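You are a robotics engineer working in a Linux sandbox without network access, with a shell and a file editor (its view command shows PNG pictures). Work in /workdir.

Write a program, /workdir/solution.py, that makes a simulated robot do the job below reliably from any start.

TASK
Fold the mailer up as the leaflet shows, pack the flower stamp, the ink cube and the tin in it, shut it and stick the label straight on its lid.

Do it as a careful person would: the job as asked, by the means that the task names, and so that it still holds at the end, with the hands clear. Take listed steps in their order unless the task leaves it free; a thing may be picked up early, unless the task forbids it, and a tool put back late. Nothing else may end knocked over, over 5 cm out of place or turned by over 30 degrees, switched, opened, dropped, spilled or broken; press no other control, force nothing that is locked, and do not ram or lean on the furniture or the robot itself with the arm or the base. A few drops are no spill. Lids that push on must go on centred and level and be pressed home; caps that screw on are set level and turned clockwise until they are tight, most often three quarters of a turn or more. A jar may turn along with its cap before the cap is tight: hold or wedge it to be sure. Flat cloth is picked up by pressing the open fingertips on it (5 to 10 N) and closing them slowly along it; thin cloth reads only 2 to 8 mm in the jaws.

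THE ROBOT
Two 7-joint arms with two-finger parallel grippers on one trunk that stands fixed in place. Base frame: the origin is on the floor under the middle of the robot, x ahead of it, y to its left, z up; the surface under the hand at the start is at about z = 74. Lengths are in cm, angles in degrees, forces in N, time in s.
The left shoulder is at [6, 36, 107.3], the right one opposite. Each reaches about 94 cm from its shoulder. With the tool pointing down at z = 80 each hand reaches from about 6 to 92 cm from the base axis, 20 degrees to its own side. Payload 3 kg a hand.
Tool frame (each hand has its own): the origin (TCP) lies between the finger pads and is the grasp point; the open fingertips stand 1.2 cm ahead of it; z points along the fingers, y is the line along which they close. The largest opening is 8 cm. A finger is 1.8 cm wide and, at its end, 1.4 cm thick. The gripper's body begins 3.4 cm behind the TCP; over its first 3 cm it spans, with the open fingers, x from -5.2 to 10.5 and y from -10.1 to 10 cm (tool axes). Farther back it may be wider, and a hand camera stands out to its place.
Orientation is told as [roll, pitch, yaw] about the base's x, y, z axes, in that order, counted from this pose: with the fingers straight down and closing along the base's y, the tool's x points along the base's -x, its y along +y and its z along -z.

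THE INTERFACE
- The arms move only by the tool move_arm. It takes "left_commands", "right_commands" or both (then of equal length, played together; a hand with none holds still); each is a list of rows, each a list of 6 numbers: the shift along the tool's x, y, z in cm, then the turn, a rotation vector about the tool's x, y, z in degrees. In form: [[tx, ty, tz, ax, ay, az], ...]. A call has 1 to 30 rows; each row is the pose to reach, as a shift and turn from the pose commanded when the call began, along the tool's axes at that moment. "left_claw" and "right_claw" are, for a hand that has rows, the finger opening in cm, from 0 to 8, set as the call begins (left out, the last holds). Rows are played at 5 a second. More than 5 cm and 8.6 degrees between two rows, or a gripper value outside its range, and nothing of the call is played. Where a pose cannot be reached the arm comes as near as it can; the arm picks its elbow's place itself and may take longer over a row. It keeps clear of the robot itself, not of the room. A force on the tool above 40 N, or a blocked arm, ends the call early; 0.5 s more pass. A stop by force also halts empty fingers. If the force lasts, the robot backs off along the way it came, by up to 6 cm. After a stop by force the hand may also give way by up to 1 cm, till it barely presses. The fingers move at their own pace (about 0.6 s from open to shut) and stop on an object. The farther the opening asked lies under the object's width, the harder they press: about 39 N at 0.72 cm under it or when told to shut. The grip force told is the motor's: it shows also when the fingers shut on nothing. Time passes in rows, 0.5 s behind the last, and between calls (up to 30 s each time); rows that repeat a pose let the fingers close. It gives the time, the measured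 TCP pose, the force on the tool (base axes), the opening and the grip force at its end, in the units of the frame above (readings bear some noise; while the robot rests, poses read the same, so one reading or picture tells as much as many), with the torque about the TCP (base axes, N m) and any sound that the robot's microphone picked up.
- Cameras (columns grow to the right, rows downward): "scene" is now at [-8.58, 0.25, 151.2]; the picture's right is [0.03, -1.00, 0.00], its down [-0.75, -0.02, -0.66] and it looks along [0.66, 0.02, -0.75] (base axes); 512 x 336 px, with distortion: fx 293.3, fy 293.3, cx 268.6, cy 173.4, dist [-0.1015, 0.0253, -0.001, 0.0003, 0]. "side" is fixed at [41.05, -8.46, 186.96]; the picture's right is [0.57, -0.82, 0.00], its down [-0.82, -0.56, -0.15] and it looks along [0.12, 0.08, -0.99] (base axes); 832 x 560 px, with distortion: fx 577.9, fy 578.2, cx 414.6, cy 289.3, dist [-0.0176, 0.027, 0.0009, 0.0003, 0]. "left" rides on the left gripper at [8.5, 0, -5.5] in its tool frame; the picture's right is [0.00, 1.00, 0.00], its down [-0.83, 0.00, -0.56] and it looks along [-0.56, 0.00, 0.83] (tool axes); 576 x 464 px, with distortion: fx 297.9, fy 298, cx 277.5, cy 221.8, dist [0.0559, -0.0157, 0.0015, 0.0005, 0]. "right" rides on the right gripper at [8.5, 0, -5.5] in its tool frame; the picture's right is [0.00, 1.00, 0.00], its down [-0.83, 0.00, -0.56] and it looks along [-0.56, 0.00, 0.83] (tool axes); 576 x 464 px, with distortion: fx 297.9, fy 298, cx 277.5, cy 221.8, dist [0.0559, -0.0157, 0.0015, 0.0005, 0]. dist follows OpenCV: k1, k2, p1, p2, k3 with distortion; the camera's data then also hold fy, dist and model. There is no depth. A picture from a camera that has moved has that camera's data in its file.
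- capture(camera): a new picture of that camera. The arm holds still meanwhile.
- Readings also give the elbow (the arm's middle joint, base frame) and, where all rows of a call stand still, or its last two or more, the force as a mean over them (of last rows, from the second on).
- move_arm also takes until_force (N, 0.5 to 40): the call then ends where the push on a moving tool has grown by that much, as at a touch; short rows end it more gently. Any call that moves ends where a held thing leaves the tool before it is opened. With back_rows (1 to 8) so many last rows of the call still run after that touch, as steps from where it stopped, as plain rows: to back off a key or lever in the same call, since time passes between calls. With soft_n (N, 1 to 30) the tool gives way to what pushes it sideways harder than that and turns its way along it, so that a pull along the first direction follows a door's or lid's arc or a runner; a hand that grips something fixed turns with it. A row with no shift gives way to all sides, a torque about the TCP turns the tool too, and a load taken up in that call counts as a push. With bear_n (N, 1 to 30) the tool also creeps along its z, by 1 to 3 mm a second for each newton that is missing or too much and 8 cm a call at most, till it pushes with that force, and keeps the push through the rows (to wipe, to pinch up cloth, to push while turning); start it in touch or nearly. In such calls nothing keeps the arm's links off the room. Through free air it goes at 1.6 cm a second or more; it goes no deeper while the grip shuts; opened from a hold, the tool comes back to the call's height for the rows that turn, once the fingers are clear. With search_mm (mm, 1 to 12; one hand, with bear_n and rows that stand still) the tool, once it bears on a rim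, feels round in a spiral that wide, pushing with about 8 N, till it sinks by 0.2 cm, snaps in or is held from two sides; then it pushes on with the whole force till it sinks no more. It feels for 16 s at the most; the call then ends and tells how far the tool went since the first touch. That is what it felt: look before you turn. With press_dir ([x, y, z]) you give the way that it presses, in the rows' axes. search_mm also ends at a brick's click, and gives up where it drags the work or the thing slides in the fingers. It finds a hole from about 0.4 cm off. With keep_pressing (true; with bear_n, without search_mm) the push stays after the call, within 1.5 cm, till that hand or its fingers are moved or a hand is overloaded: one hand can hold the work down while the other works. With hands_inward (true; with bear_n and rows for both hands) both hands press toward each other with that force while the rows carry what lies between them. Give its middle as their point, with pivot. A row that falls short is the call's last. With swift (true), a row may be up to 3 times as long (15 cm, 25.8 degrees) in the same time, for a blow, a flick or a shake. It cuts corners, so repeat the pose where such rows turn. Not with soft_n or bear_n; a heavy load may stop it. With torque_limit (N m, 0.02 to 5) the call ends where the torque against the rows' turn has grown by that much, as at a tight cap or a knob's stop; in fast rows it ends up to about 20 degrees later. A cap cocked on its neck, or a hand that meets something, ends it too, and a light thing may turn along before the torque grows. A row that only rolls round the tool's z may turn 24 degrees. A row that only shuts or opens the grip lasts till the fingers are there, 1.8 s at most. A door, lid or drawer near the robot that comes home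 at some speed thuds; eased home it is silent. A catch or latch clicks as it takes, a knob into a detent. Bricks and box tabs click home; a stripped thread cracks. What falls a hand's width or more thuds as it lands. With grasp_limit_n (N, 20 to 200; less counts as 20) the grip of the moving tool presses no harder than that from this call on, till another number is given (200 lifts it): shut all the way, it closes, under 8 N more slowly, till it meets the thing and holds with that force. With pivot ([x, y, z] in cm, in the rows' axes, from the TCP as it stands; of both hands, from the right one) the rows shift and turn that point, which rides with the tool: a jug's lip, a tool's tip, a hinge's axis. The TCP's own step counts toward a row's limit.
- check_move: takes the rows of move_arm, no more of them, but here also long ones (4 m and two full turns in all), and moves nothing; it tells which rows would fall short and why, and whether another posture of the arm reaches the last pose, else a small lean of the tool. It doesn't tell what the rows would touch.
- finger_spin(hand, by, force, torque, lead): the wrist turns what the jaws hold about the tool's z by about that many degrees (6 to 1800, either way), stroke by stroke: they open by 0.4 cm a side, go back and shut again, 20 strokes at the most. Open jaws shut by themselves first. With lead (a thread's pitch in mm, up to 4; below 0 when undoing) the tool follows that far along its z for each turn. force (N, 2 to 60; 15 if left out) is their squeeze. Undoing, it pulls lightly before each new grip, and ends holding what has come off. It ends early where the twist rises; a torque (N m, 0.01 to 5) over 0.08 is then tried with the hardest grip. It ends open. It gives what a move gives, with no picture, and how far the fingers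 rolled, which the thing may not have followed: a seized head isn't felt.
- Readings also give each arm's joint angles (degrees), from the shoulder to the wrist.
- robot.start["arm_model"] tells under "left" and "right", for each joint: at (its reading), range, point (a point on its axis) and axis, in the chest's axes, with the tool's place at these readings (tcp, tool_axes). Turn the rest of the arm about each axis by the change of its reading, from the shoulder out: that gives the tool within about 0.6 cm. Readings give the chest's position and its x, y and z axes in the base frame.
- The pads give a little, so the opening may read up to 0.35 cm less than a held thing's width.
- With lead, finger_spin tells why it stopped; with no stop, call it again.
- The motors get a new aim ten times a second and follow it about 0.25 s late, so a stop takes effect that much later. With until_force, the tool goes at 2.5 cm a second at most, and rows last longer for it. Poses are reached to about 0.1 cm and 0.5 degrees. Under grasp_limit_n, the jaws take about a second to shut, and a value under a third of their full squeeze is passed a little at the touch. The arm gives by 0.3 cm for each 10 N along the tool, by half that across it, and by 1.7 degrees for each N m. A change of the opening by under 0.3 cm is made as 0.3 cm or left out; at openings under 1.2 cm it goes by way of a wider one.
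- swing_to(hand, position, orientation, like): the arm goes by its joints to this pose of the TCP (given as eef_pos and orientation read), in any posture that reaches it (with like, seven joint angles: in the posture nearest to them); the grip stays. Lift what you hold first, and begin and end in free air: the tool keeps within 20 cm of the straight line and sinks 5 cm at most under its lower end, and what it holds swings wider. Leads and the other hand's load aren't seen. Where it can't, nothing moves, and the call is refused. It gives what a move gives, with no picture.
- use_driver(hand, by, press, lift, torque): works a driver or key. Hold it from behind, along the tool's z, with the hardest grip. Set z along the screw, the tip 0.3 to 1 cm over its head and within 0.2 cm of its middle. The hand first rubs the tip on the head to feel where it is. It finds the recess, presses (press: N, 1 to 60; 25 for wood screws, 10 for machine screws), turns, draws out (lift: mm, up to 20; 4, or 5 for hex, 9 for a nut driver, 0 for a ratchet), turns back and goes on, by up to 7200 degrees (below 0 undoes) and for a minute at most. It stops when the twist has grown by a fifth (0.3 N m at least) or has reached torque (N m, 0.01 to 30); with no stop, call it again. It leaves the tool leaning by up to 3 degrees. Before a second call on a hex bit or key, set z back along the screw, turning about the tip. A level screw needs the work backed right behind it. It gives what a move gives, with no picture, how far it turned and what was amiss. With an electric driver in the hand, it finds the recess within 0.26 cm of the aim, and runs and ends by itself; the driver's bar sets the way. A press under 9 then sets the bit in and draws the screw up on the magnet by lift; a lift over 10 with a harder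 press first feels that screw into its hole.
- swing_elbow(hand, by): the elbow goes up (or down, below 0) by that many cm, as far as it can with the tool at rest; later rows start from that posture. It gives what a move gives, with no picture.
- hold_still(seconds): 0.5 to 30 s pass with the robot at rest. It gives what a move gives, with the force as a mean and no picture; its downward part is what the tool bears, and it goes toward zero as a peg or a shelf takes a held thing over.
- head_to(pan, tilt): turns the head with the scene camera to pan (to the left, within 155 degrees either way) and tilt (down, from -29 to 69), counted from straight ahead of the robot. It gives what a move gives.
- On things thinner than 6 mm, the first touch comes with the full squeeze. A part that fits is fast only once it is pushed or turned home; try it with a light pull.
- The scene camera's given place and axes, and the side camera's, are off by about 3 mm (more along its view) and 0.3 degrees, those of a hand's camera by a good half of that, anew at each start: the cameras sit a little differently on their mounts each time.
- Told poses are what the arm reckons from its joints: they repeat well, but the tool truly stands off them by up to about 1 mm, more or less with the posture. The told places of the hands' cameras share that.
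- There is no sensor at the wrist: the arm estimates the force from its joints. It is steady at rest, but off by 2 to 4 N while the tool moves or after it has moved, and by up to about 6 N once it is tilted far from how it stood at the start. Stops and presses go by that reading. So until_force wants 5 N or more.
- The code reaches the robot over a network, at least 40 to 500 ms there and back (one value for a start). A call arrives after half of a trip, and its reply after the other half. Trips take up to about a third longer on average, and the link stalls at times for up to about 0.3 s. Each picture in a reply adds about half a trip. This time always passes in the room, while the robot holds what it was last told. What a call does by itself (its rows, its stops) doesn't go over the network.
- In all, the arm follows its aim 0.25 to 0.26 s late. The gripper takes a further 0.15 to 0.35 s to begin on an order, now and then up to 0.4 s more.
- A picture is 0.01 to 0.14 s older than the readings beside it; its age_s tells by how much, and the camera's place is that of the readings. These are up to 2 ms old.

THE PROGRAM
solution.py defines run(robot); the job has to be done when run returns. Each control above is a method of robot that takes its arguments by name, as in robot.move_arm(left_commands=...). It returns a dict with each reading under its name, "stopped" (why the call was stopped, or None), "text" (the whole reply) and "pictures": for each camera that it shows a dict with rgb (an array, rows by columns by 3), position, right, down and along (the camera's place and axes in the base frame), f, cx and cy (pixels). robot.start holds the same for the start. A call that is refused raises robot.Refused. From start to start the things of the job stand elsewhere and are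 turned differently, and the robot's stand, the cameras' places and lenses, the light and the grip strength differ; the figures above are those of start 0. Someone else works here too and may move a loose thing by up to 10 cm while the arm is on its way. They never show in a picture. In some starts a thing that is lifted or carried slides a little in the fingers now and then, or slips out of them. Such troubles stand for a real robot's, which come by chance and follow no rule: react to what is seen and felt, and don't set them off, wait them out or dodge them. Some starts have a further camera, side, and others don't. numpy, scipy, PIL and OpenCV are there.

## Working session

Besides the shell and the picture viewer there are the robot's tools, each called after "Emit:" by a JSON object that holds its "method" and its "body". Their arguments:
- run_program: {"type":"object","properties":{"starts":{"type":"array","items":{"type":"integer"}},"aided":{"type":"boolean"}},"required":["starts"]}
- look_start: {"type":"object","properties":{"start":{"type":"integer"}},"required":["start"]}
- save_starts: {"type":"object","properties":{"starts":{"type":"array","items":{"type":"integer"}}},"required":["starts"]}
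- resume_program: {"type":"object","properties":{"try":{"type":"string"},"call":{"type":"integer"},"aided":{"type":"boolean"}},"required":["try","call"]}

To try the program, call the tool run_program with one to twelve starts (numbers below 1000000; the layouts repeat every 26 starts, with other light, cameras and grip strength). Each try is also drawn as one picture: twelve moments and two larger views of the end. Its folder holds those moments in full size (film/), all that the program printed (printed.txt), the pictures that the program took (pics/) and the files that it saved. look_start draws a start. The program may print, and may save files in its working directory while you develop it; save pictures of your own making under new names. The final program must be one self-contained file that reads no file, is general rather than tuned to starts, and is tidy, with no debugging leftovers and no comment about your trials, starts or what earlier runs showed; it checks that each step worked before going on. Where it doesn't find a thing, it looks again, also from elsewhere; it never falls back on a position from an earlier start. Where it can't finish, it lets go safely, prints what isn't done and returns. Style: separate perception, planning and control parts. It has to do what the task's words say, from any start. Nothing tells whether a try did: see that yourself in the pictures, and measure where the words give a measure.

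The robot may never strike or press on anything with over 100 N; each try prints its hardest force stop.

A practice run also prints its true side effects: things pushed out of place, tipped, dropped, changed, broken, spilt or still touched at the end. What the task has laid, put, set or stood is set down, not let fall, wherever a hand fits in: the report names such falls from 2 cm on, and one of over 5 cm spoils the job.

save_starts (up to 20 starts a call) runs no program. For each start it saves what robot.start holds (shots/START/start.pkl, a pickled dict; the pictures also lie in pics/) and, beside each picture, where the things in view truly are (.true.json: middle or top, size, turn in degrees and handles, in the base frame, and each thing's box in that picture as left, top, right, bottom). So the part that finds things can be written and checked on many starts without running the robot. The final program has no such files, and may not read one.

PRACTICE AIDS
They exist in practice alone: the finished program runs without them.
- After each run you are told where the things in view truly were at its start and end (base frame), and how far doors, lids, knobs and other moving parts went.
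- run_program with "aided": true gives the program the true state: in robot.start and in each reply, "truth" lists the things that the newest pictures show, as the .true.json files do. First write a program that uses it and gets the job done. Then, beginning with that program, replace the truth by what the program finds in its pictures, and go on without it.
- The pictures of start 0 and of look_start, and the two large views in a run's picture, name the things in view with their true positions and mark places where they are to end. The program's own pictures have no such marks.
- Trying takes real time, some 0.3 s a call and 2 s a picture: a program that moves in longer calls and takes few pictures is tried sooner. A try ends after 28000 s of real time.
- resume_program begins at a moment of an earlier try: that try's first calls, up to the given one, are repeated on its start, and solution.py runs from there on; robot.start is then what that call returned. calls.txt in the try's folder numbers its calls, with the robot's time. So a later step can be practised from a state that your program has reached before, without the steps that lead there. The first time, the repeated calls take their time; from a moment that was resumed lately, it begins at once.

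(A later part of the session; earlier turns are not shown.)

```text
truly, at the start (base frame, cm): mailer middle [43.7, -7.0, 74.1], turned -127.0 degrees; flower stamp middle [53.0, 17.3, 75.9], turned 110.0 degrees; mailer inside top [44.0, -7.2, 74.2], turned -127.0 degrees; ink cube middle [61.0, 19.5, 75.9], turned 100.0 degrees; tin middle [69.0, 21.8, 75.8], turned 106.0 degrees; label middle [53.5, -49.6, 81.5], turned -68.0 degrees; mailer tuck flap middle [64.7, -22.8, 74.1], turned to 0.0 degrees (shut 90.0, open 0.0); mailer lid middle [57.9, -17.7, 74.1], turned to 0.1 degrees (shut 90.0, open 0.0); mailer right lid wing middle [51.9, -25.8, 74.1], turned to -0.0 degrees (shut 90.0, open 0.0); mailer left lid wing middle [64.1, -9.7, 74.1], turned to -0.0 degrees (shut 90.0, open 0.0); leaflet middle [88.9, -17.9, 87.3], turned -96.0 degrees; mailer back wall middle [50.8, -12.4, 74.1], turned to -0.1 degrees (shut 90.0, open 0.0); mailer right back ear middle [44.1, -21.0, 74.1], turned to -0.0 degrees (shut 90.0, open 0.0); label feeder middle [57.5, -47.9, 77.7], turned -68.0 degrees; mailer left back ear middle [57.3, -3.5, 74.1], turned to -0.0 degrees (shut 90.0, open 0.0); project board middle [61.0, 19.5, 74.6], turned 106.0 degrees
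truly, at the end (base frame, cm): mailer middle [47.2, 1.0, 74.1], turned -91.0 degrees; flower stamp middle [44.2, -1.3, 75.1], turned 89.0 degrees; mailer inside top [47.6, 1.0, 74.2], turned -91.0 degrees; ink cube middle [44.4, 4.2, 75.1], turned 179.0 degrees; label middle [47.4, -1.2, 80.2], turned -91.0 degrees; mailer lid middle [47.2, 1.0, 80.1], turned to 91.5 degrees (shut 90.0, open 0.0); mailer right wall top middle [47.0, -7.4, 80.3], turned to 86.6 degrees (shut 90.0, open 0.0); mailer right lid wing middle [47.0, -6.4, 77.8], turned to 99.3 degrees (shut 90.0, open 0.0); mailer back wall middle [53.0, 0.9, 77.2], turned to 90.6 degrees (shut 90.0, open 0.0); mailer left wall top middle [47.3, 9.4, 80.3], turned to 85.5 degrees (shut 90.0, open 0.0); mailer right inner wall middle [47.0, -7.1, 77.3], turned to 92.7 degrees (shut 90.0, open 0.0); mailer right outer wall middle [47.0, -7.6, 77.2], turned to 89.6 degrees (shut 90.0, open 0.0); mailer right back ear middle [50.2, -7.4, 77.0], turned to 89.5 degrees (shut 90.0, open 0.0); mailer tuck flap middle [41.5, 1.1, 77.1], turned to 88.1 degrees (shut 90.0, open 0.0); mailer front wall middle [41.3, 1.1, 77.2], turned to 89.6 degrees (shut 90.0, open 0.0); mailer right front ear middle [43.7, -7.3, 77.1], turned to 89.5 degrees (shut 90.0, open 0.0)
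truly, parts that move: mailer tuck flap turns from 90 (shut) to 0 (open) degrees: 0 at the start, 0 to 111.9 on the way, 88.1 at the end; mailer lid turns from 90 (shut) to 0 (open) degrees: 0.1 at the start, -4.5 to 91.5 on the way, 91.5 at the end; mailer right lid wing turns from 90 (shut) to 0 (open) degrees: -0 at the start, -1.4 to 169.6 on the way, 99.3 at the end; mailer left lid wing turns from 90 (shut) to 0 (open) degrees: -0 at the start, -0 to 170.1 on the way, 99.7 at the end; mailer back wall turns from 90 (shut) to 0 (open) degrees: -0.1 at the start, -0.1 to 145.5 on the way, 90.6 at the end; mailer right back ear turns from 90 (shut) to 0 (open) degrees: -0 at the start, -10.4 to 156.6 on the way, 89.5 at the end; mailer left back ear turns from 90 (shut) to 0 (open) degrees: -0 at the start, -10.4 to 153.7 on the way, 89.5 at the end; mailer left front ear turns from 90 (shut) to 0 (open) degrees: -0 at the start, -13.2 to 152.7 on the way, 89.5 at the end

start 2614: the program ran to its end; ended at 874 s after 397 calls; force stops 0; side effects: none; picture: runs/079_start2614/film.png
truly, at the start (base frame, cm): mailer middle [44.8, -5.2, 74.1], turned -59.0 degrees; flower stamp middle [39.2, 26.6, 75.8], turned 114.0 degrees; mailer inside top [45.1, -5.0, 74.2], turned -59.0 degrees; ink cube middle [47.0, 29.4, 75.8], turned 104.0 degrees; tin middle [54.8, 32.3, 75.7], turned 110.0 degrees; label middle [51.3, -36.6, 81.5], turned -110.0 degrees; project board middle [47.0, 29.4, 74.4], turned 110.0 degrees; mailer right inner wall middle [54.2, -20.9, 74.1], turned to 0.0 degrees (shut 90.0, open 0.0); label feeder middle [55.4, -38.1, 77.7], turned -110.0 degrees; mailer right wall top middle [52.5, -18.1, 74.1], turned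 to 0.0 degrees (shut 90.0, open 0.0); mailer right back ear middle [58.0, -10.1, 74.1], turned to 0.0 degrees (shut 90.0, open 0.0); mailer right outer wall middle [50.8, -15.3, 74.1], turned to -0.0 degrees (shut 90.0, open 0.0); leaflet middle [88.5, -9.4, 87.3], turned -89.0 degrees; mailer right lid wing middle [65.4, -4.6, 74.1], turned to 0.0 degrees (shut 90.0, open 0.0); mailer left lid wing middle [54.9, 12.7, 74.1], turned to 0.0 degrees (shut 90.0, open 0.0); mailer right front ear middle [42.9, -19.1, 74.1], turned to -0.0 degrees (shut 90.0, open 0.0)
truly, at the end (base frame, cm): mailer middle [46.6, 3.0, 74.1], turned -87.0 degrees; flower stamp middle [44.5, 0.7, 75.1], turned 94.0 degrees; mailer inside top [47.0, 3.0, 74.2], turned -87.0 degrees; ink cube middle [44.4, 6.1, 75.1], turned -177.0 degrees; tin middle [48.8, 4.0, 75.0], turned 162.0 degrees; label middle [46.8, 1.1, 80.2], turned -87.0 degrees; mailer lid middle [46.7, 3.0, 80.1], turned to 91.5 degrees (shut 90.0, open 0.0); mailer right wall top middle [47.1, -5.4, 80.3], turned to 88.7 degrees (shut 90.0, open 0.0); mailer right lid wing middle [47.0, -4.4, 77.8], turned to 98.7 degrees (shut 90.0, open 0.0); mailer back wall middle [52.4, 3.3, 77.2], turned to 90.6 degrees (shut 90.0, open 0.0); mailer left wall top middle [46.2, 11.4, 80.3], turned to 86.6 degrees (shut 90.0, open 0.0); mailer right inner wall middle [47.1, -5.1, 77.3], turned to 90.6 degrees (shut 90.0, open 0.0); mailer right outer wall middle [47.1, -5.6, 77.2], turned to 89.6 degrees (shut 90.0, open 0.0); mailer right back ear middle [50.3, -5.2, 77.0], turned to 89.5 degrees (shut 90.0, open 0.0); mailer tuck flap middle [41.0, 2.7, 77.1], turned to 88.1 degrees (shut 90.0, open 0.0); mailer front wall middle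 [40.8, 2.7, 77.2], turned to 89.5 degrees (shut 90.0, open 0.0)
truly, parts that move: mailer right inner wall turns from 90 (shut) to 0 (open) degrees: 0 at the start, 0 to 142.2 on the way, 90.6 at the end; mailer right wall top turns from 90 (shut) to 0 (open) degrees: 0 at the start, -3.4 to 90.2 on the way, 88.7 at the end; mailer right back ear turns from 90 (shut) to 0 (open) degrees: 0 at the start, -11.9 to 156.3 on the way, 89.5 at the end; mailer right outer wall turns from 90 (shut) to 0 (open) degrees: -0 at the start, -2.9 to 90.5 on the way, 89.6 at the end; mailer right lid wing turns from 90 (shut) to 0 (open) degrees: 0 at the start, -1.1 to 168.7 on the way, 98.7 at the end; mailer left lid wing turns from 90 (shut) to 0 (open) degrees: 0 at the start, 0 to 170.4 on the way, 99.1 at the end; mailer right front ear turns from 90 (shut) to 0 (open) degrees: -0 at the start, -12.8 to 158.7 on the way, 89.5 at the end; mailer left back ear turns from 90 (shut) to 0 (open) degrees: 0 at the start, -11.9 to 148.7 on the way, 89.5 at the end

start 2615: the program ran to its end; ended at 879 s after 387 calls; force stops 0; side effects: none; picture: runs/079_start2615/film.png
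truly, at the start (base frame, cm): mailer middle [50.8, -3.1, 74.1], turned -69.0 degrees; flower stamp middle [74.6, 39.5, 75.8], turned -27.0 degrees; mailer inside top [51.2, -3.0, 74.2], turned -69.0 degrees; ink cube middle [70.3, 32.4, 75.8], turned -37.0 degrees; tin middle [66.0, 25.2, 75.7], turned -31.0 degrees; label middle [64.8, -33.9, 81.5], turned -74.0 degrees; project board middle [70.3, 32.4, 74.4], turned -31.0 degrees; mailer left lid wing middle [63.9, 12.8, 74.1], turned to 0.0 degrees (shut 90.0, open 0.0); mailer left back ear middle [55.0, 10.3, 74.1], turned to 0.0 degrees (shut 90.0, open 0.0); mailer left inner wall middle [44.2, 14.0, 74.1], turned to 0.0 degrees (shut 90.0, open 0.0); mailer right outer wall middle [55.0, -14.0, 74.1], turned to -0.0 degrees (shut 90.0, open 0.0); mailer right wall top middle [56.2, -17.1, 74.1], turned to 0.0 degrees (shut 90.0, open 0.0); mailer left wall top middle [45.4, 10.9, 74.1], turned to 0.0 degrees (shut 90.0, open 0.0); mailer right front ear middle [46.5, -16.5, 74.1], turned to -0.0 degrees (shut 90.0, open 0.0); mailer right inner wall middle [57.4, -20.2, 74.1], turned to 0.0 degrees (shut 90.0, open 0.0); mailer left outer wall middle [46.6, 7.8, 74.1], turned to -0.0 degrees (shut 90.0, open 0.0)
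truly, at the end (base frame, cm): mailer middle [46.4, 0.8, 74.1], turned -89.0 degrees; flower stamp middle [43.7, -1.5, 75.1], turned 90.0 degrees; mailer inside top [46.8, 0.8, 74.2], turned -89.0 degrees; ink cube middle [43.9, 3.9, 75.1], turned 0.0 degrees; tin middle [48.1, 1.5, 75.0], turned 10.0 degrees; label middle [46.7, -1.2, 80.2], turned -89.0 degrees; mailer lid middle [46.4, 0.8, 80.1], turned to 91.5 degrees (shut 90.0, open 0.0); mailer right wall top middle [46.5, -7.6, 80.3], turned to 88.8 degrees (shut 90.0, open 0.0); mailer right lid wing middle [46.4, -6.6, 77.8], turned to 98.4 degrees (shut 90.0, open 0.0); mailer back wall middle [52.2, 0.9, 77.2], turned to 90.6 degrees (shut 90.0, open 0.0); mailer left wall top middle [46.3, 9.2, 80.3], turned to 85.2 degrees (shut 90.0, open 0.0); mailer right inner wall middle [46.5, -7.3, 77.3], turned to 90.5 degrees (shut 90.0, open 0.0); mailer right outer wall middle [46.5, -7.8, 77.2], turned to 89.6 degrees (shut 90.0, open 0.0); mailer right back ear middle [49.7, -7.5, 77.0], turned to 89.5 degrees (shut 90.0, open 0.0); mailer tuck flap middle [40.7, 0.8, 77.1], turned to 88.1 degrees (shut 90.0, open 0.0); mailer front wall middle [40.5, 0.8, 77.2], turned to 89.6 degrees (shut 90.0, open 0.0)
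truly, parts that move: mailer left lid wing turns from 90 (shut) to 0 (open) degrees: 0 at the start, 0 to 169.8 on the way, 99.3 at the end; mailer left back ear turns from 90 (shut) to 0 (open) degrees: 0 at the start, -9.9 to 150.9 on the way, 89.5 at the end; mailer left inner wall turns from 90 (shut) to 0 (open) degrees: 0 at the start, -0.1 to 137.6 on the way, 94 at the end; mailer right outer wall turns from 90 (shut) to 0 (open) degrees: -0 at the start, -2.5 to 90.5 on the way, 89.6 at the end; mailer right wall top turns from 90 (shut) to 0 (open) degrees: 0 at the start, -3.5 to 90.5 on the way, 88.8 at the end; mailer left wall top turns from 90 (shut) to 0 (open) degrees: 0 at the start, -3.5 to 88.8 on the way, 85.2 at the end; mailer right front ear turns from 90 (shut) to 0 (open) degrees: -0 at the start, -9.7 to 159.3 on the way, 89.5 at the end; mailer right inner wall turns from 90 (shut) to 0 (open) degrees: 0 at the start, 0 to 142.7 on the way, 90.5 at the end

start 2619: the program ran to its end; ended at 983 s after 445 calls; force stops 4, the hardest at 40 N; side effects: none; picture: runs/079_start2619/film.png
truly, at the start (base frame, cm): mailer middle [41.1, -3.2, 74.1], turned -81.0 degrees; flower stamp middle [47.4, 25.3, 75.8], turned -105.0 degrees; mailer inside top [41.5, -3.2, 74.2], turned -81.0 degrees; ink cube middle [39.5, 27.9, 75.8], turned -115.0 degrees; tin middle [31.6, 30.6, 75.7], turned -109.0 degrees; label middle [44.8, -35.8, 81.5], turned -74.0 degrees; project board middle [39.5, 27.9, 74.4], turned -109.0 degrees; mailer right back ear middle [51.5, -12.6, 74.1], turned to 0.0 degrees (shut 90.0, open 0.0); mailer right lid wing middle [60.4, -10.3, 74.1], turned to 0.0 degrees (shut 90.0, open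 0.0); mailer left lid wing middle [57.2, 9.6, 74.1], turned to 0.0 degrees (shut 90.0, open 0.0); mailer right wall top middle [43.5, -18.1, 74.1], turned to 0.0 degrees (shut 90.0, open 0.0); mailer right outer wall middle [42.9, -14.8, 74.1], turned to -0.0 degrees (shut 90.0, open 0.0); mailer right inner wall middle [44.0, -21.3, 74.1], turned to 0.0 degrees (shut 90.0, open 0.0); label feeder middle [48.9, -34.6, 77.7], turned -74.0 degrees; mailer left back ear middle [48.0, 9.0, 74.1], turned to 0.0 degrees (shut 90.0, open 0.0); mailer back wall middle [49.9, -1.8, 74.1], turned to -0.0 degrees (shut 90.0, open 0.0)
truly, at the end (base frame, cm): mailer middle [47.1, 7.7, 74.1], turned -90.0 degrees; flower stamp middle [44.6, 5.7, 75.1], turned -90.0 degrees; mailer inside top [47.5, 7.7, 74.2], turned -90.0 degrees; ink cube middle [44.8, 11.1, 75.1], turned -91.0 degrees; tin middle [49.0, 8.5, 75.0], turned 73.0 degrees; label middle [47.5, 5.8, 80.2], turned -89.0 degrees; mailer lid middle [47.1, 7.7, 80.1], turned to 91.5 degrees (shut 90.0, open 0.0); mailer right wall top middle [47.1, -0.6, 80.3], turned to 85.4 degrees (shut 90.0, open 0.0); mailer right lid wing middle [47.1, 0.3, 77.8], turned to 98.2 degrees (shut 90.0, open 0.0); mailer back wall middle [52.9, 7.8, 77.2], turned to 90.6 degrees (shut 90.0, open 0.0); mailer left wall top middle [47.1, 16.1, 80.3], turned to 85.4 degrees (shut 90.0, open 0.0); mailer right inner wall middle [47.1, -0.3, 77.3], turned to 93.9 degrees (shut 90.0, open 0.0); mailer right outer wall middle [47.1, -0.9, 77.2], turned to 89.6 degrees (shut 90.0, open 0.0); mailer right back ear middle [50.3, -0.6, 77.0], turned to 89.5 degrees (shut 90.0, open 0.0); mailer tuck flap middle [41.4, 7.7, 77.1], turned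 to 88.1 degrees (shut 90.0, open 0.0); mailer front wall middle [41.2, 7.7, 77.2], turned to 89.5 degrees (shut 90.0, open 0.0)
truly, parts that move: mailer right back ear turns from 90 (shut) to 0 (open) degrees: 0 at the start, -9.2 to 157.5 on the way, 89.5 at the end; mailer right lid wing turns from 90 (shut) to 0 (open) degrees: 0 at the start, -1.3 to 168.1 on the way, 98.2 at the end; mailer left lid wing turns from 90 (shut) to 0 (open) degrees: 0 at the start, 0 to 169.7 on the way, 98.1 at the end; mailer right wall top turns from 90 (shut) to 0 (open) degrees: 0 at the start, -3.4 to 89.2 on the way, 85.4 at the end; mailer right outer wall turns from 90 (shut) to 0 (open) degrees: -0 at the start, -3.4 to 90.5 on the way, 89.6 at the end; mailer right inner wall turns from 90 (shut) to 0 (open) degrees: 0 at the start, 0 to 143.2 on the way, 93.9 at the end; mailer left back ear turns from 90 (shut) to 0 (open) degrees: 0 at the start, -9.2 to 148 on the way, 89.5 at the end; mailer back wall turns from 90 (shut) to 0 (open) degrees: -0 at the start, -0 to 145 on the way, 90.6 at the end

start 2623: the program ran to its end; ended at 1035 s after 421 calls; force stops 0; side effects: none; picture: runs/079_start2623/film.png
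truly, at the start (base frame, cm): mailer middle [40.3, 1.4, 74.1], turned -90.0 degrees; flower stamp middle [45.5, 33.8, 75.8], turned -159.0 degrees; mailer inside top [40.7, 1.4, 74.2], turned -90.0 degrees; ink cube middle [43.1, 41.7, 75.8], turned -169.0 degrees; tin middle [40.7, 49.6, 75.7], turned -163.0 degrees; label middle [48.9, -21.9, 81.5], turned -106.0 degrees; mailer right back ear middle [49.0, -9.6, 74.1], turned to 0.0 degrees (shut 90.0, open 0.0); mailer back wall middle [49.2, 1.4, 74.1], turned to -0.0 degrees (shut 90.0, open 0.0); mailer right outer wall middle [40.2, -10.3, 74.1], turned to -0.0 degrees (shut 90.0, open 0.0); mailer right lid wing middle [58.2, -8.7, 74.1], turned to 0.0 degrees (shut 90.0, open 0.0); mailer lid middle [58.0, 1.3, 74.1], turned to -0.0 degrees (shut 90.0, open 0.0); mailer right wall top middle [40.2, -13.6, 74.1], turned to 0.0 degrees (shut 90.0, open 0.0); label feeder middle [53.0, -23.1, 77.7], turned -106.0 degrees; mailer right inner wall middle [40.2, -16.9, 74.1], turned to 0.0 degrees (shut 90.0, open 0.0); mailer left back ear middle [49.1, 12.3, 74.1], turned to 0.0 degrees (shut 90.0, open 0.0); mailer right front ear middle [31.4, -9.5, 74.1], turned to -0.0 degrees (shut 90.0, open 0.0)
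truly, at the end (base frame, cm): mailer middle [47.2, 17.3, 74.1], turned -100.0 degrees; flower stamp middle [43.7, 15.3, 75.1], turned -99.0 degrees; mailer inside top [47.6, 17.2, 74.2], turned -100.0 degrees; ink cube middle [45.0, 20.6, 75.1], turned -101.0 degrees; tin middle [48.8, 17.3, 75.0], turned -134.0 degrees; label middle [47.0, 15.2, 80.2], turned -100.0 degrees; mailer lid middle [47.2, 17.3, 80.1], turned to 91.5 degrees (shut 90.0, open 0.0); mailer right wall top middle [45.8, 9.0, 80.3], turned to 84.8 degrees (shut 90.0, open 0.0); mailer right lid wing middle [45.9, 9.9, 77.8], turned to 97.0 degrees (shut 90.0, open 0.0); mailer back wall middle [52.9, 16.3, 77.2], turned to 90.6 degrees (shut 90.0, open 0.0); mailer right inner wall middle [45.8, 9.3, 77.3], turned to 94.5 degrees (shut 90.0, open 0.0); mailer left wall top middle [48.6, 25.5, 80.3], turned to 87.9 degrees (shut 90.0, open 0.0); mailer right outer wall middle [45.7, 8.8, 77.2], turned to 89.6 degrees (shut 90.0, open 0.0); mailer tuck flap middle [41.6, 18.2, 77.1], turned to 88.1 degrees (shut 90.0, open 0.0); mailer right front ear middle [42.5, 9.6, 77.1], turned to 89.5 degrees (shut 90.0, open 0.0); mailer front wall middle [41.4, 18.3, 77.2], turned to 89.7 degrees (shut 90.0, open 0.0)
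truly, parts that move: mailer right back ear turns from 90 (shut) to 0 (open) degrees: 0 at the start, -9.1 to 154.3 on the way, 89.5 at the end; mailer back wall turns from 90 (shut) to 0 (open) degrees: -0 at the start, -0 to 144.9 on the way, 90.6 at the end; mailer right outer wall turns from 90 (shut) to 0 (open) degrees: -0 at the start, -2.7 to 90.5 on the way, 89.6 at the end; mailer right lid wing turns from 90 (shut) to 0 (open) degrees: 0 at the start, -0.3 to 166 on the way, 97 at the end; mailer lid turns from 90 (shut) to 0 (open) degrees: -0 at the start, -4 to 91.5 on the way, 91.5 at the end; mailer right wall top turns from 90 (shut) to 0 (open) degrees: 0 at the start, -3.5 to 88.5 on the way, 84.8 at the end; mailer right inner wall turns from 90 (shut) to 0 (open) degrees: 0 at the start, 0 to 142.3 on the way, 94.5 at the end; mailer left back ear turns from 90 (shut) to 0 (open) degrees: 0 at the start, -9.1 to 152.5 on the way, 89.5 at the end

start 2624: the program ran to its end; ended at 1090 s after 423 calls; force stops 1, the hardest at 40 N; side effects: none; picture: runs/079_start2624/film.png
truly, at the start (base frame, cm): mailer middle [54.4, -13.2, 74.1], turned -32.0 degrees; flower stamp middle [43.8, 13.9, 75.8], turned -175.0 degrees; mailer inside top [54.6, -12.8, 74.2], turned -32.0 degrees; ink cube middle [43.7, 22.2, 75.8], turned 175.0 degrees; tin middle [43.5, 30.5, 75.7], turned -179.0 degrees; label middle [57.7, -40.4, 81.5], turned -120.0 degrees; project board middle [43.7, 22.2, 74.4], turned -179.0 degrees; mailer left lid wing middle [55.5, 7.4, 74.1], turned to 0.0 degrees (shut 90.0, open 0.0); mailer tuck flap middle [68.5, 9.1, 74.1], turned to -0.0 degrees (shut 90.0, open 0.0); mailer left back ear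 middle [49.9, 0.1, 74.1], turned to 0.0 degrees (shut 90.0, open 0.0); mailer front wall middle [49.7, -20.7, 74.1], turned to 0.0 degrees (shut 90.0, open 0.0); mailer lid middle [63.9, 1.9, 74.1], turned to 0.0 degrees (shut 90.0, open 0.0); mailer right front ear middle [59.0, -26.4, 74.1], turned to -0.0 degrees (shut 90.0, open 0.0); mailer left front ear middle [40.5, -14.7, 74.1], turned to -0.0 degrees (shut 90.0, open 0.0); label feeder middle [61.4, -42.5, 77.7], turned -120.0 degrees; mailer back wall middle [59.2, -5.6, 74.1], turned to -0.0 degrees (shut 90.0, open 0.0)
truly, at the end (base frame, cm): mailer middle [47.3, 0.7, 74.1], turned -90.0 degrees; flower stamp middle [44.8, -1.4, 75.1], turned -88.0 degrees; mailer inside top [47.7, 0.7, 74.2], turned -90.0 degrees; ink cube middle [45.2, 3.9, 75.1], turned -179.0 degrees; tin middle [49.3, 1.6, 75.0], turned -138.0 degrees; label middle [47.6, -1.0, 80.2], turned -90.0 degrees; mailer lid middle [47.3, 0.7, 80.1], turned to 91.5 degrees (shut 90.0, open 0.0); mailer right wall top middle [47.3, -7.7, 80.3], turned to 84.6 degrees (shut 90.0, open 0.0); mailer right lid wing middle [47.3, -6.7, 77.8], turned to 99.6 degrees (shut 90.0, open 0.0); mailer back wall middle [53.1, 0.7, 77.2], turned to 90.6 degrees (shut 90.0, open 0.0); mailer left wall top middle [47.2, 9.0, 80.3], turned to 86.8 degrees (shut 90.0, open 0.0); mailer right inner wall middle [47.3, -7.4, 77.3], turned to 94.7 degrees (shut 90.0, open 0.0); mailer right outer wall middle [47.3, -7.9, 77.2], turned to 89.6 degrees (shut 90.0, open 0.0); mailer right back ear middle [50.6, -7.7, 77.0], turned to 89.5 degrees (shut 90.0, open 0.0); mailer tuck flap middle [41.6, 0.6, 77.1], turned to 88.1 degrees (shut 90.0, open 0.0);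 mailer front wall middle [41.4, 0.6, 77.2], turned to 89.6 degrees (shut 90.0, open 0.0)
truly, parts that move: mailer left lid wing turns from 90 (shut) to 0 (open) degrees: 0 at the start, 0 to 169.1 on the way, 99.4 at the end; mailer tuck flap turns from 90 (shut) to 0 (open) degrees: -0 at the start, -0 to 113.6 on the way, 88.1 at the end; mailer left back ear turns from 90 (shut) to 0 (open) degrees: 0 at the start, -11.9 to 150 on the way, 89.5 at the end; mailer front wall turns from 90 (shut) to 0 (open) degrees: 0 at the start, 0 to 145.9 on the way, 89.6 at the end; mailer lid turns from 90 (shut) to 0 (open) degrees: 0 at the start, -4.5 to 91.5 on the way, 91.5 at the end; mailer right front ear turns from 90 (shut) to 0 (open) degrees: -0 at the start, -10.3 to 161.2 on the way, 89.5 at the end; mailer left front ear turns from 90 (shut) to 0 (open) degrees: -0 at the start, -10.3 to 152.6 on the way, 89.5 at the end; mailer back wall turns from 90 (shut) to 0 (open) degrees: -0 at the start, -0 to 146.3 on the way, 90.6 at the end
```

```bash
cd /workdir; cmp solution.py tmp/final_078.py; ls runs/079_start2602; grep -E "==|RETRY|TROUBLE|SLIPPED|UNWIND|label at|efused|>>.*(limit| N ;| N  \(|reach|block|thud)" runs/079_start2602/log.txt | cut -c1-220 | head -80
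```

```text
solution.py tmp/final_078.py differ: byte 1, line 1
calls.txt
film
film.png
log.txt
pics
printed.txt
solution.py
states.txt
v01_scene.pkl
v02_left.pkl
v03_right.pkl
v04_scene.pkl
v05_scene.pkl
v06_scene.pkl
v07_scene.pkl
v08_scene.pkl
v09_scene.pkl
v10_scene.pkl
v11_scene.pkl
v12_scene.pkl
v13_scene.pkl
v14_scene.pkl
v15_scene.pkl
v16_scene.pkl
v17_scene.pkl
v18_scene.pkl
v19_left.pkl
v20_left.pkl
v21_scene.pkl
v22_left.pkl
v23_left.pkl
v24_scene.pkl
v25_left.pkl
v26_left.pkl
v27_scene.pkl
v28_scene.pkl
v29_scene.pkl
v30_left.pkl
v31_right.pkl
v32_scene.pkl
v33_left.pkl
v34_right.pkl
v35_scene.pkl
v36_scene.pkl
v37_left.pkl
v38_right.pkl
v39_scene.pkl
v40_scene.pkl
v41_left.pkl
v42_right.pkl
v43_scene.pkl
v44_scene.pkl
v45_left.pkl
v46_right.pkl
v47_scene.pkl
v48_scene.pkl
v49_left.pkl
v50_right.pkl
== survey call 0
== clear_board call 10
== raise_front call 10
== place_blank call 29
== raise_back call 39
== stand_walls call 58
== fold_side('left') call 84
== move_box('left',job.room.place call 157
== fold_side('right') call 164
== pack call 230
== move_box('right',job.room.plac call 278
== fold_wing('right') call 278
== fold_wing('left') call 296
== shut_lid call 316
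   >> 774.9 c330 ['stopped in row 4 (left hand):  41 N ; ']
   >> 778.0 c332 ['stopped in row 5 (left hand):  52 N ; ']
   >> 781.0 c334 ['stopped in row 4 (left hand):  46 N ; ']
   TROUBLE ['persist', 'attempt', 'lower_lid', 'go', 'go', 'move', '<run_path>.Trouble: a move was cut short'] [[-42, 47, 80, 126, -58, 59, -37], [-53, 78, 63, 137, -122, 25, 52]]
   RETRY the lid does not stay shut
   >> 824.6 c356 ['stopped in row 3 (left hand):  45 N ; ']
   >> 827.9 c358 ['stopped in row 6 (left hand):  45 N ; ']
   >> 831.1 c360 ['stopped in row 6 (left hand):  44 N ; ']
   TROUBLE ['persist', 'attempt', 'lower_lid', 'go', 'go', 'move', '<run_path>.Trouble: a move was cut short'] [[-44, 44, 76, 136, -65, 47, -24], [-51, 77, 61, 135, -116, 22, 42]]
   RETRY the lid does not stay shut
   >> 874.0 c382 ['stopped in row 3 (left hand):  42 N ; ']
   >> 877.4 c384 ['stopped in row 6 (left hand):  46 N ; ']
   >> 880.5 c386 ['stopped in row 5 (left hand):  47 N ; ']
   TROUBLE ['persist', 'attempt', 'lower_lid', 'go', 'go', 'move', '<run_path>.Trouble: a move was cut short'] [[-43, 48, 75, 131, -65, 52, -32], [-48, 72, 62, 134, -120, 20, 55]]
   RETRY the lid does not stay shut
   >> 924.3 c408 ['stopped in row 3 (left hand):  42 N ; ']
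   >> 927.6 c410 ['stopped in row 6 (left hand):  47 N ; ']
   >> 930.8 c412 ['stopped in row 5 (left hand):  48 N ; ']
   TROUBLE ['persist', 'attempt', 'lower_lid', 'go', 'go', 'move', '<run_path>.Trouble: a move was cut short'] [[-42, 49, 74, 130, -65, 52, -34], [-45, 71, 60, 132, -122, 19, 58]]
   RETRY the lid does not stay shut
   TROUBLE ['run', '<module>', 'shut_lid', 'persist', '<run_path>.Trouble: the lid does not stay shut'] [[-64, 45, 94, 121, -48, 71, -38], [-56, 51, 93, 118, -53, 75, -32]]
== end call 423
```

View /workdir/runs/079_start2602/film.png

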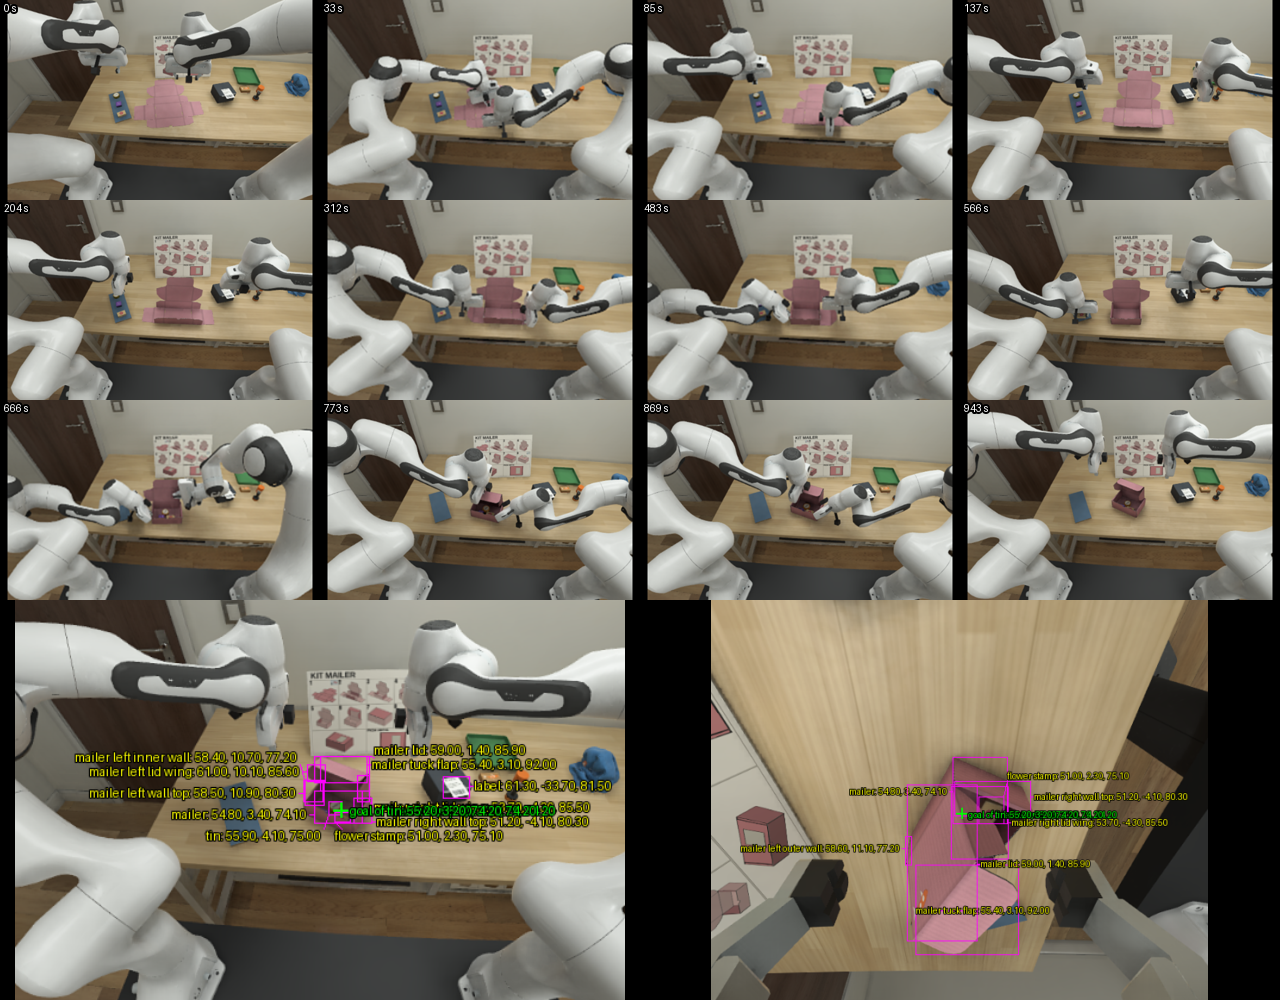

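```bash
cd /workdir; cp tmp/final_078.py solution.py; W=220 ./L2 079 2602 "== fold_wing('left')" | head -90
```

```text
== fold_wing('left') call 296
   swung 689.1 r None [-85  57 115 135 -49  82 -16] [-86  57 115 135 -49  82 -16]
697 wall held: (47.0,4.1,0.1 -85 0) lid=4 Lt=87 Rt=88 Rw=99 | r p=[ 9.46 -3.76  7.07] F=[ 0.1 -2.1 19.2] w=0.0 q=[-53  74  63 138 -83  24   1]
697 to wing: (47.0,4.1,0.1 -85 0) lid=4 Lt=87 Rt=88 Rw=99 | l p=[-17.71   5.1   28.11] F=[ 1.5 -0.2 -1.3] w=8.0 H=19 q=[-74  57 104 132 -56  78 -31]
   swung 706.4 l None [  4 -21   0 141   0  60   8] [  3 -21   0 141   0  60   8]
723 wing 155: (50.7,2.9,0.1 -110 0) lid=9 Lt=87 Li=92 Lw=74 Rt=88 Ri=92 Rw=99 | l p=[-4.59  4.28 13.5 ] F=[1.5 1.1 0.1] w=0.0 q=[ 21  22  -8 136 103  72 -67]
732 wing done: (50.7,2.9,0.1 -110 0) Lt=87 Lw=74 Rt=88 Ri=92 Rw=99 | l p=[-28.88   3.01  22.05] F=[-0.4 -0.8 -0.6] w=0.0 q=[  2 -11   1 150   0  41   8]
   mismatch [0.286, 0.273, 0.085, 0.085]
   look 34 err [0.06 0.36] 0.4 B=92/89 Lw=77/74 lid=7/9
== shut_lid call 316
   elbow r 49 60.0 59 [-0.   -0.06 -0.06]
754 wall held: (50.7,2.9,0.1 -110 0) lid=9 Lt=87 Rt=88 Ri=92 Rw=99 | r p=[ 9.37 -3.65  7.17] F=[ 0.1  0.4 22.1] w=0.0 q=[ -53   76   64  138 -119   27   52]
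754 to lid: (50.7,2.9,0.1 -110 0) lid=9 Lt=87 Rt=88 Ri=92 Rw=99 | l p=[-18.3   -6.09  28.09] F=[ 1.7 -1.6 -1.7] w=7.98 H=22 q=[ 17  -8   0 136   0  52 -73]
   swung 762.1 l None [-91  56 113 132 -50  82 -64] [-91  56 113 132 -50  82 -64]
767 lid 27: (50.6,3.0,0.1 -110 0) lid=22 tuck=13 Lw=74 Rt=88 Ri=92 Rw=99 | l p=[-3.39 -0.36 21.84] F=[-1.7  2.7 -0.1] w=0.0 H=20 q=[-43  48  85 121 -54  66 -40]
769 on edge: (49.9,3.8,0.1 -103 0) lid=22 tuck=5 Lw=73 Rt=88 Ri=92 Rw=99 | l p=[-3.29 -1.46 23.08] F=[ 1.1  1.  -0.8] w=0.0 H=20 q=[-49  45  89 128 -60  58 -35]
773 creased: tk[-1.24 15.9 ] tip[ 1.64 16.99] (49.9,3.9,0.1 -103 0) lid=23 tuck=87 Lt=95 Lw=73 Rt=88 Ri=92 Rw=99 | l p=[-3.26 -1.78 17.75] F=[-1.7 -3.8 12. ] w=0.0 H=21 q=[-47  43  81 134 -75  46 -24]
   likeliest [ 98.1  100.94 138.85 109.04]
   >> 774.9 c330 ['stopped in row 4 (left hand):  41 N ; ']
   >> 778.0 c332 ['stopped in row 5 (left hand):  52 N ; ']
   >> 781.0 c334 ['stopped in row 4 (left hand):  46 N ; ']
   TROUBLE ['persist', 'attempt', 'lower_lid', 'go', 'go', 'move', '<run_path>.Trouble: a move was cut short'] [[-42, 47, 80, 126, -58, 59, -37], [-53, 78, 63, 137, -122, 25, 52]]
   mismatch [0.262, 0.073, 0.074, 0.075]
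   look 38 err [0.   0.35] 0.8/90 lid=12/13 tuck=49/47
   RETRY the lid does not stay shut
810 wall held: tk[ 0.92 18.9 ] tip[-1.96  5.82] (50.0,3.9,0.1 -104 0) lid=13 tuck=47 Rt=88 Ri=92 Rw=99 | r p=[ 9.45 -3.73  7.11] F=[-0.1  0.5 20.2] w=0.0 q=[ -51   75   63  137 -111   24   41]
810 to lid: tk[ 0.92 18.9 ] tip[ 2.36 26.86] (50.0,3.9,0.1 -104 0) lid=13 tuck=47 Rt=88 Ri=92 Rw=99 | l p=[-15.81   0.88  28.06] F=[ 0.1  1.4 -0.6] w=8.0 H=20 q=[-67  45  97 125 -49  71 -36]
816 on edge: tk[ 1.14 18.9 ] tip[ 0.17 20.8 ] (50.0,4.0,0.1 -104 0) lid=12 tuck=50 Lw=73 Rt=88 Ri=92 Rw=99 | l p=[-3.3  -1.83 21.57] F=[-1.4  0.3 -0.9] w=0.0 H=20 q=[-54  40  90 136 -68  49 -22]
819 creased: tk[ 1.36 16.8 ] tip[ 0.23 16.53] (50.0,4.0,0.1 -104 0) lid=10 tuck=98 Lw=73 Rt=88 Ri=92 Rw=99 | l p=[-3.26 -1.78 17.3 ] F=[0. 0. 1.] w=0.0 H=20 q=[-48  41  81 136 -74  45 -18]
   likeliest [ 73.81 115.37  99.82 131.17]
823 lid 46: tk[-0.61 14.6 ] tip[-2.4  12.44] (50.0,4.0,0.1 -104 0) lid=26 tuck=114 Lt=99 Lw=72 Rt=88 Ri=92 Rw=99 | l p=[-3.15 -4.01 13.77] F=[-2.4 10.8 28.6] w=0.0 H=20 q=[-42  49  77 129 -56  59 -31]
   >> 824.6 c356 ['stopped in row 3 (left hand):  45 N ; ']
   >> 827.9 c358 ['stopped in row 6 (left hand):  45 N ; ']
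   >> 831.1 c360 ['stopped in row 6 (left hand):  44 N ; ']
   TROUBLE ['persist', 'attempt', 'lower_lid', 'go', 'go', 'move', '<run_path>.Trouble: a move was cut short'] [[-44, 44, 76, 136, -65, 47, -24], [-51, 77, 61, 135, -116, 22, 42]]
   mismatch [0.074, 0.074, 0.073, 0.151]
   look 42 err [0.06 0.38] 0.3/90 lid=14/13 tuck=65/64
   RETRY the lid does not stay shut
860 wall held: tk[ 0.76 18.1 ] tip[-2.03  5.92] (51.8,3.9,0.1 -109 0) lid=13 tuck=64 Rt=87 Ri=92 Rw=99 | r p=[ 9.29 -3.74  7.22] F=[ 1.5 -0.6 20.7] w=0.0 q=[ -47   70   62  134 -116   21   54]
860 to lid: tk[ 0.76 18.1 ] tip[-1.81 26.91] (51.8,3.9,0.1 -109 0) lid=13 tuck=64 Rt=87 Ri=92 Rw=99 | l p=[-16.58  -3.43  28.11] F=[ 0.4  0.  -1.9] w=8.0 H=21 q=[-71  45  99 127 -48  70 -37]
866 on edge: tk[ 0.85 18.  ] tip[-0.72 19.07] (51.8,3.9,0.1 -109 0) lid=12 tuck=67 Lw=71 Rt=87 Ri=92 Rw=99 | l p=[-3.22 -2.76 19.84] F=[-0.4  1.  -0.5] w=0.0 H=21 q=[-52  44  86 135 -72  48 -27]
869 creased: tk[ 1.36 16.8 ] tip[ 0.16 16.58] (51.8,3.9,0.1 -110 0) lid=10 tuck=97 Lw=71 Rt=87 Ri=92 Rw=99 | l p=[-3.28 -1.82 17.35] F=[ 1.1  0.8 -0.3] w=0.0 H=22 q=[-48  45  80 133 -76  47 -26]
   likeliest [ 72.71 114.12 107.64 136.  ]
873 lid 46: tk[-0.63 14.6 ] tip[-2.49 12.46] (51.8,3.9,0.1 -110 0) lid=26 tuck=114 Lt=99 Lw=70 Rt=87 Ri=92 Rw=99 | l p=[-3.19 -4.08 13.78] F=[-1.  10.3 28.9] w=0.0 H=20 q=[-41  52  76 126 -58  62 -38]
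   >> 874.0 c382 ['stopped in row 3 (left hand):  42 N ; ']
   >> 877.4 c384 ['stopped in row 6 (left hand):  46 N ; ']
   >> 880.5 c386 ['stopped in row 5 (left hand):  47 N ; ']
   TROUBLE ['persist', 'attempt', 'lower_lid', 'go', 'go', 'move', '<run_path>.Trouble: a move was cut short'] [[-43, 48, 75, 131, -65, 52, -32], [-48, 72, 62, 134, -120, 20, 55]]
   mismatch [0.072, 0.072, 0.073, 0.151]
   look 46 err [0.01 0.35] 1.0/89 lid=13/13 tuck=68/67
   RETRY the lid does not stay shut
911 wall held: tk[ 0.63 18.  ] tip[-1.85  5.92] (52.9,3.7,0.1 -111 0) lid=13 tuck=67 Rt=87 Ri=92 Rw=99 | r p=[ 9.32 -3.65  7.21] F=[ 1.7  1.2 19.4] w=0.0 q=[ -45   67   61  133 -116   19   57]
911 to lid: tk[ 0.63 18.  ] tip[-1.69 26.84] (52.9,3.7,0.1 -111 0) lid=13 tuck=67 Rt=87 Ri=92 Rw=99 | l p=[-16.53  -3.05  28.05] F=[-0.5  0.7 -1.5] w=8.0 H=19 q=[-67  45  95 123 -48  71 -39]
917 on edge: tk[ 0.73 17.9 ] tip[-0.82 18.82] (52.9,3.7,0.1 -111 0) lid=13 tuck=70 Lw=69 Rt=87 Ri=92 Rw=99 | l p=[-3.31 -2.79 19.6 ] F=[ 0.5  1.2 -0.7] w=0.0 H=19 q=[-50  46  84 133 -73  49 -30]
919 creased: tk[ 1.17 16.7 ] tip[ 0.09 16.51] (52.9,3.7,0.1 -111 0) lid=11 tuck=97 Lw=69 Rt=87 Ri=92 Rw=99 | l p=[-3.34 -1.88 17.29] F=[ 0.2 -0.5  1.6] w=0.0 H=20 q=[-46  46  79 131 -75  47 -28]
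   likeliest [ 71.83 113.58 105.3  135.83]
923 lid 46: tk[-0.67 14.6 ] tip[-2.53 12.46] (52.9,3.7,0.1 -111 0) lid=26 tuck=114 Lt=99 Lw=67 Rt=87 Ri=92 Rw=99 | l p=[-3.26 -4.1  13.79] F=[-0.4 11.8 28.8] w=0.0 H=21 q=[-40  53  76 123 -58  64 -40]
   >> 924.3 c408 ['stopped in row 3 (left hand):  42 N ; ']
   >> 927.6 c410 ['stopped in row 6 (left hand):  47 N ; ']
   >> 930.8 c412 ['stopped in row 5 (left hand):  48 N ; ']
   TROUBLE ['persist', 'attempt', 'lower_lid', 'go', 'go', 'move', '<run_path>.Trouble: a move was cut short'] [[-42, 49, 74, 130, -65, 52, -34], [-45, 71, 60, 132, -122, 19, 58]]
   mismatch [0.082, 0.081, 0.081, 0.152]
   look 50 err [-0.    0.33] 0.3/89 lid=13/13 tuck=68/67
   RETRY the lid does not stay shut
   TROUBLE ['run', '<module>', 'shut_lid', 'persist', '<run_path>.Trouble: the lid does not stay shut'] [[-64, 45, 94, 121, -48, 71, -38], [-56, 51, 93, 118, -53, 75, -32]]
== end call 423
```

```bash
cd /workdir; grep -n "^def \|^class " src/e_job.py; sed -n '/^def fold_wing/,/^def label/p' src/e_job.py | head -260
```

```text
13:class Job(Dev):
```

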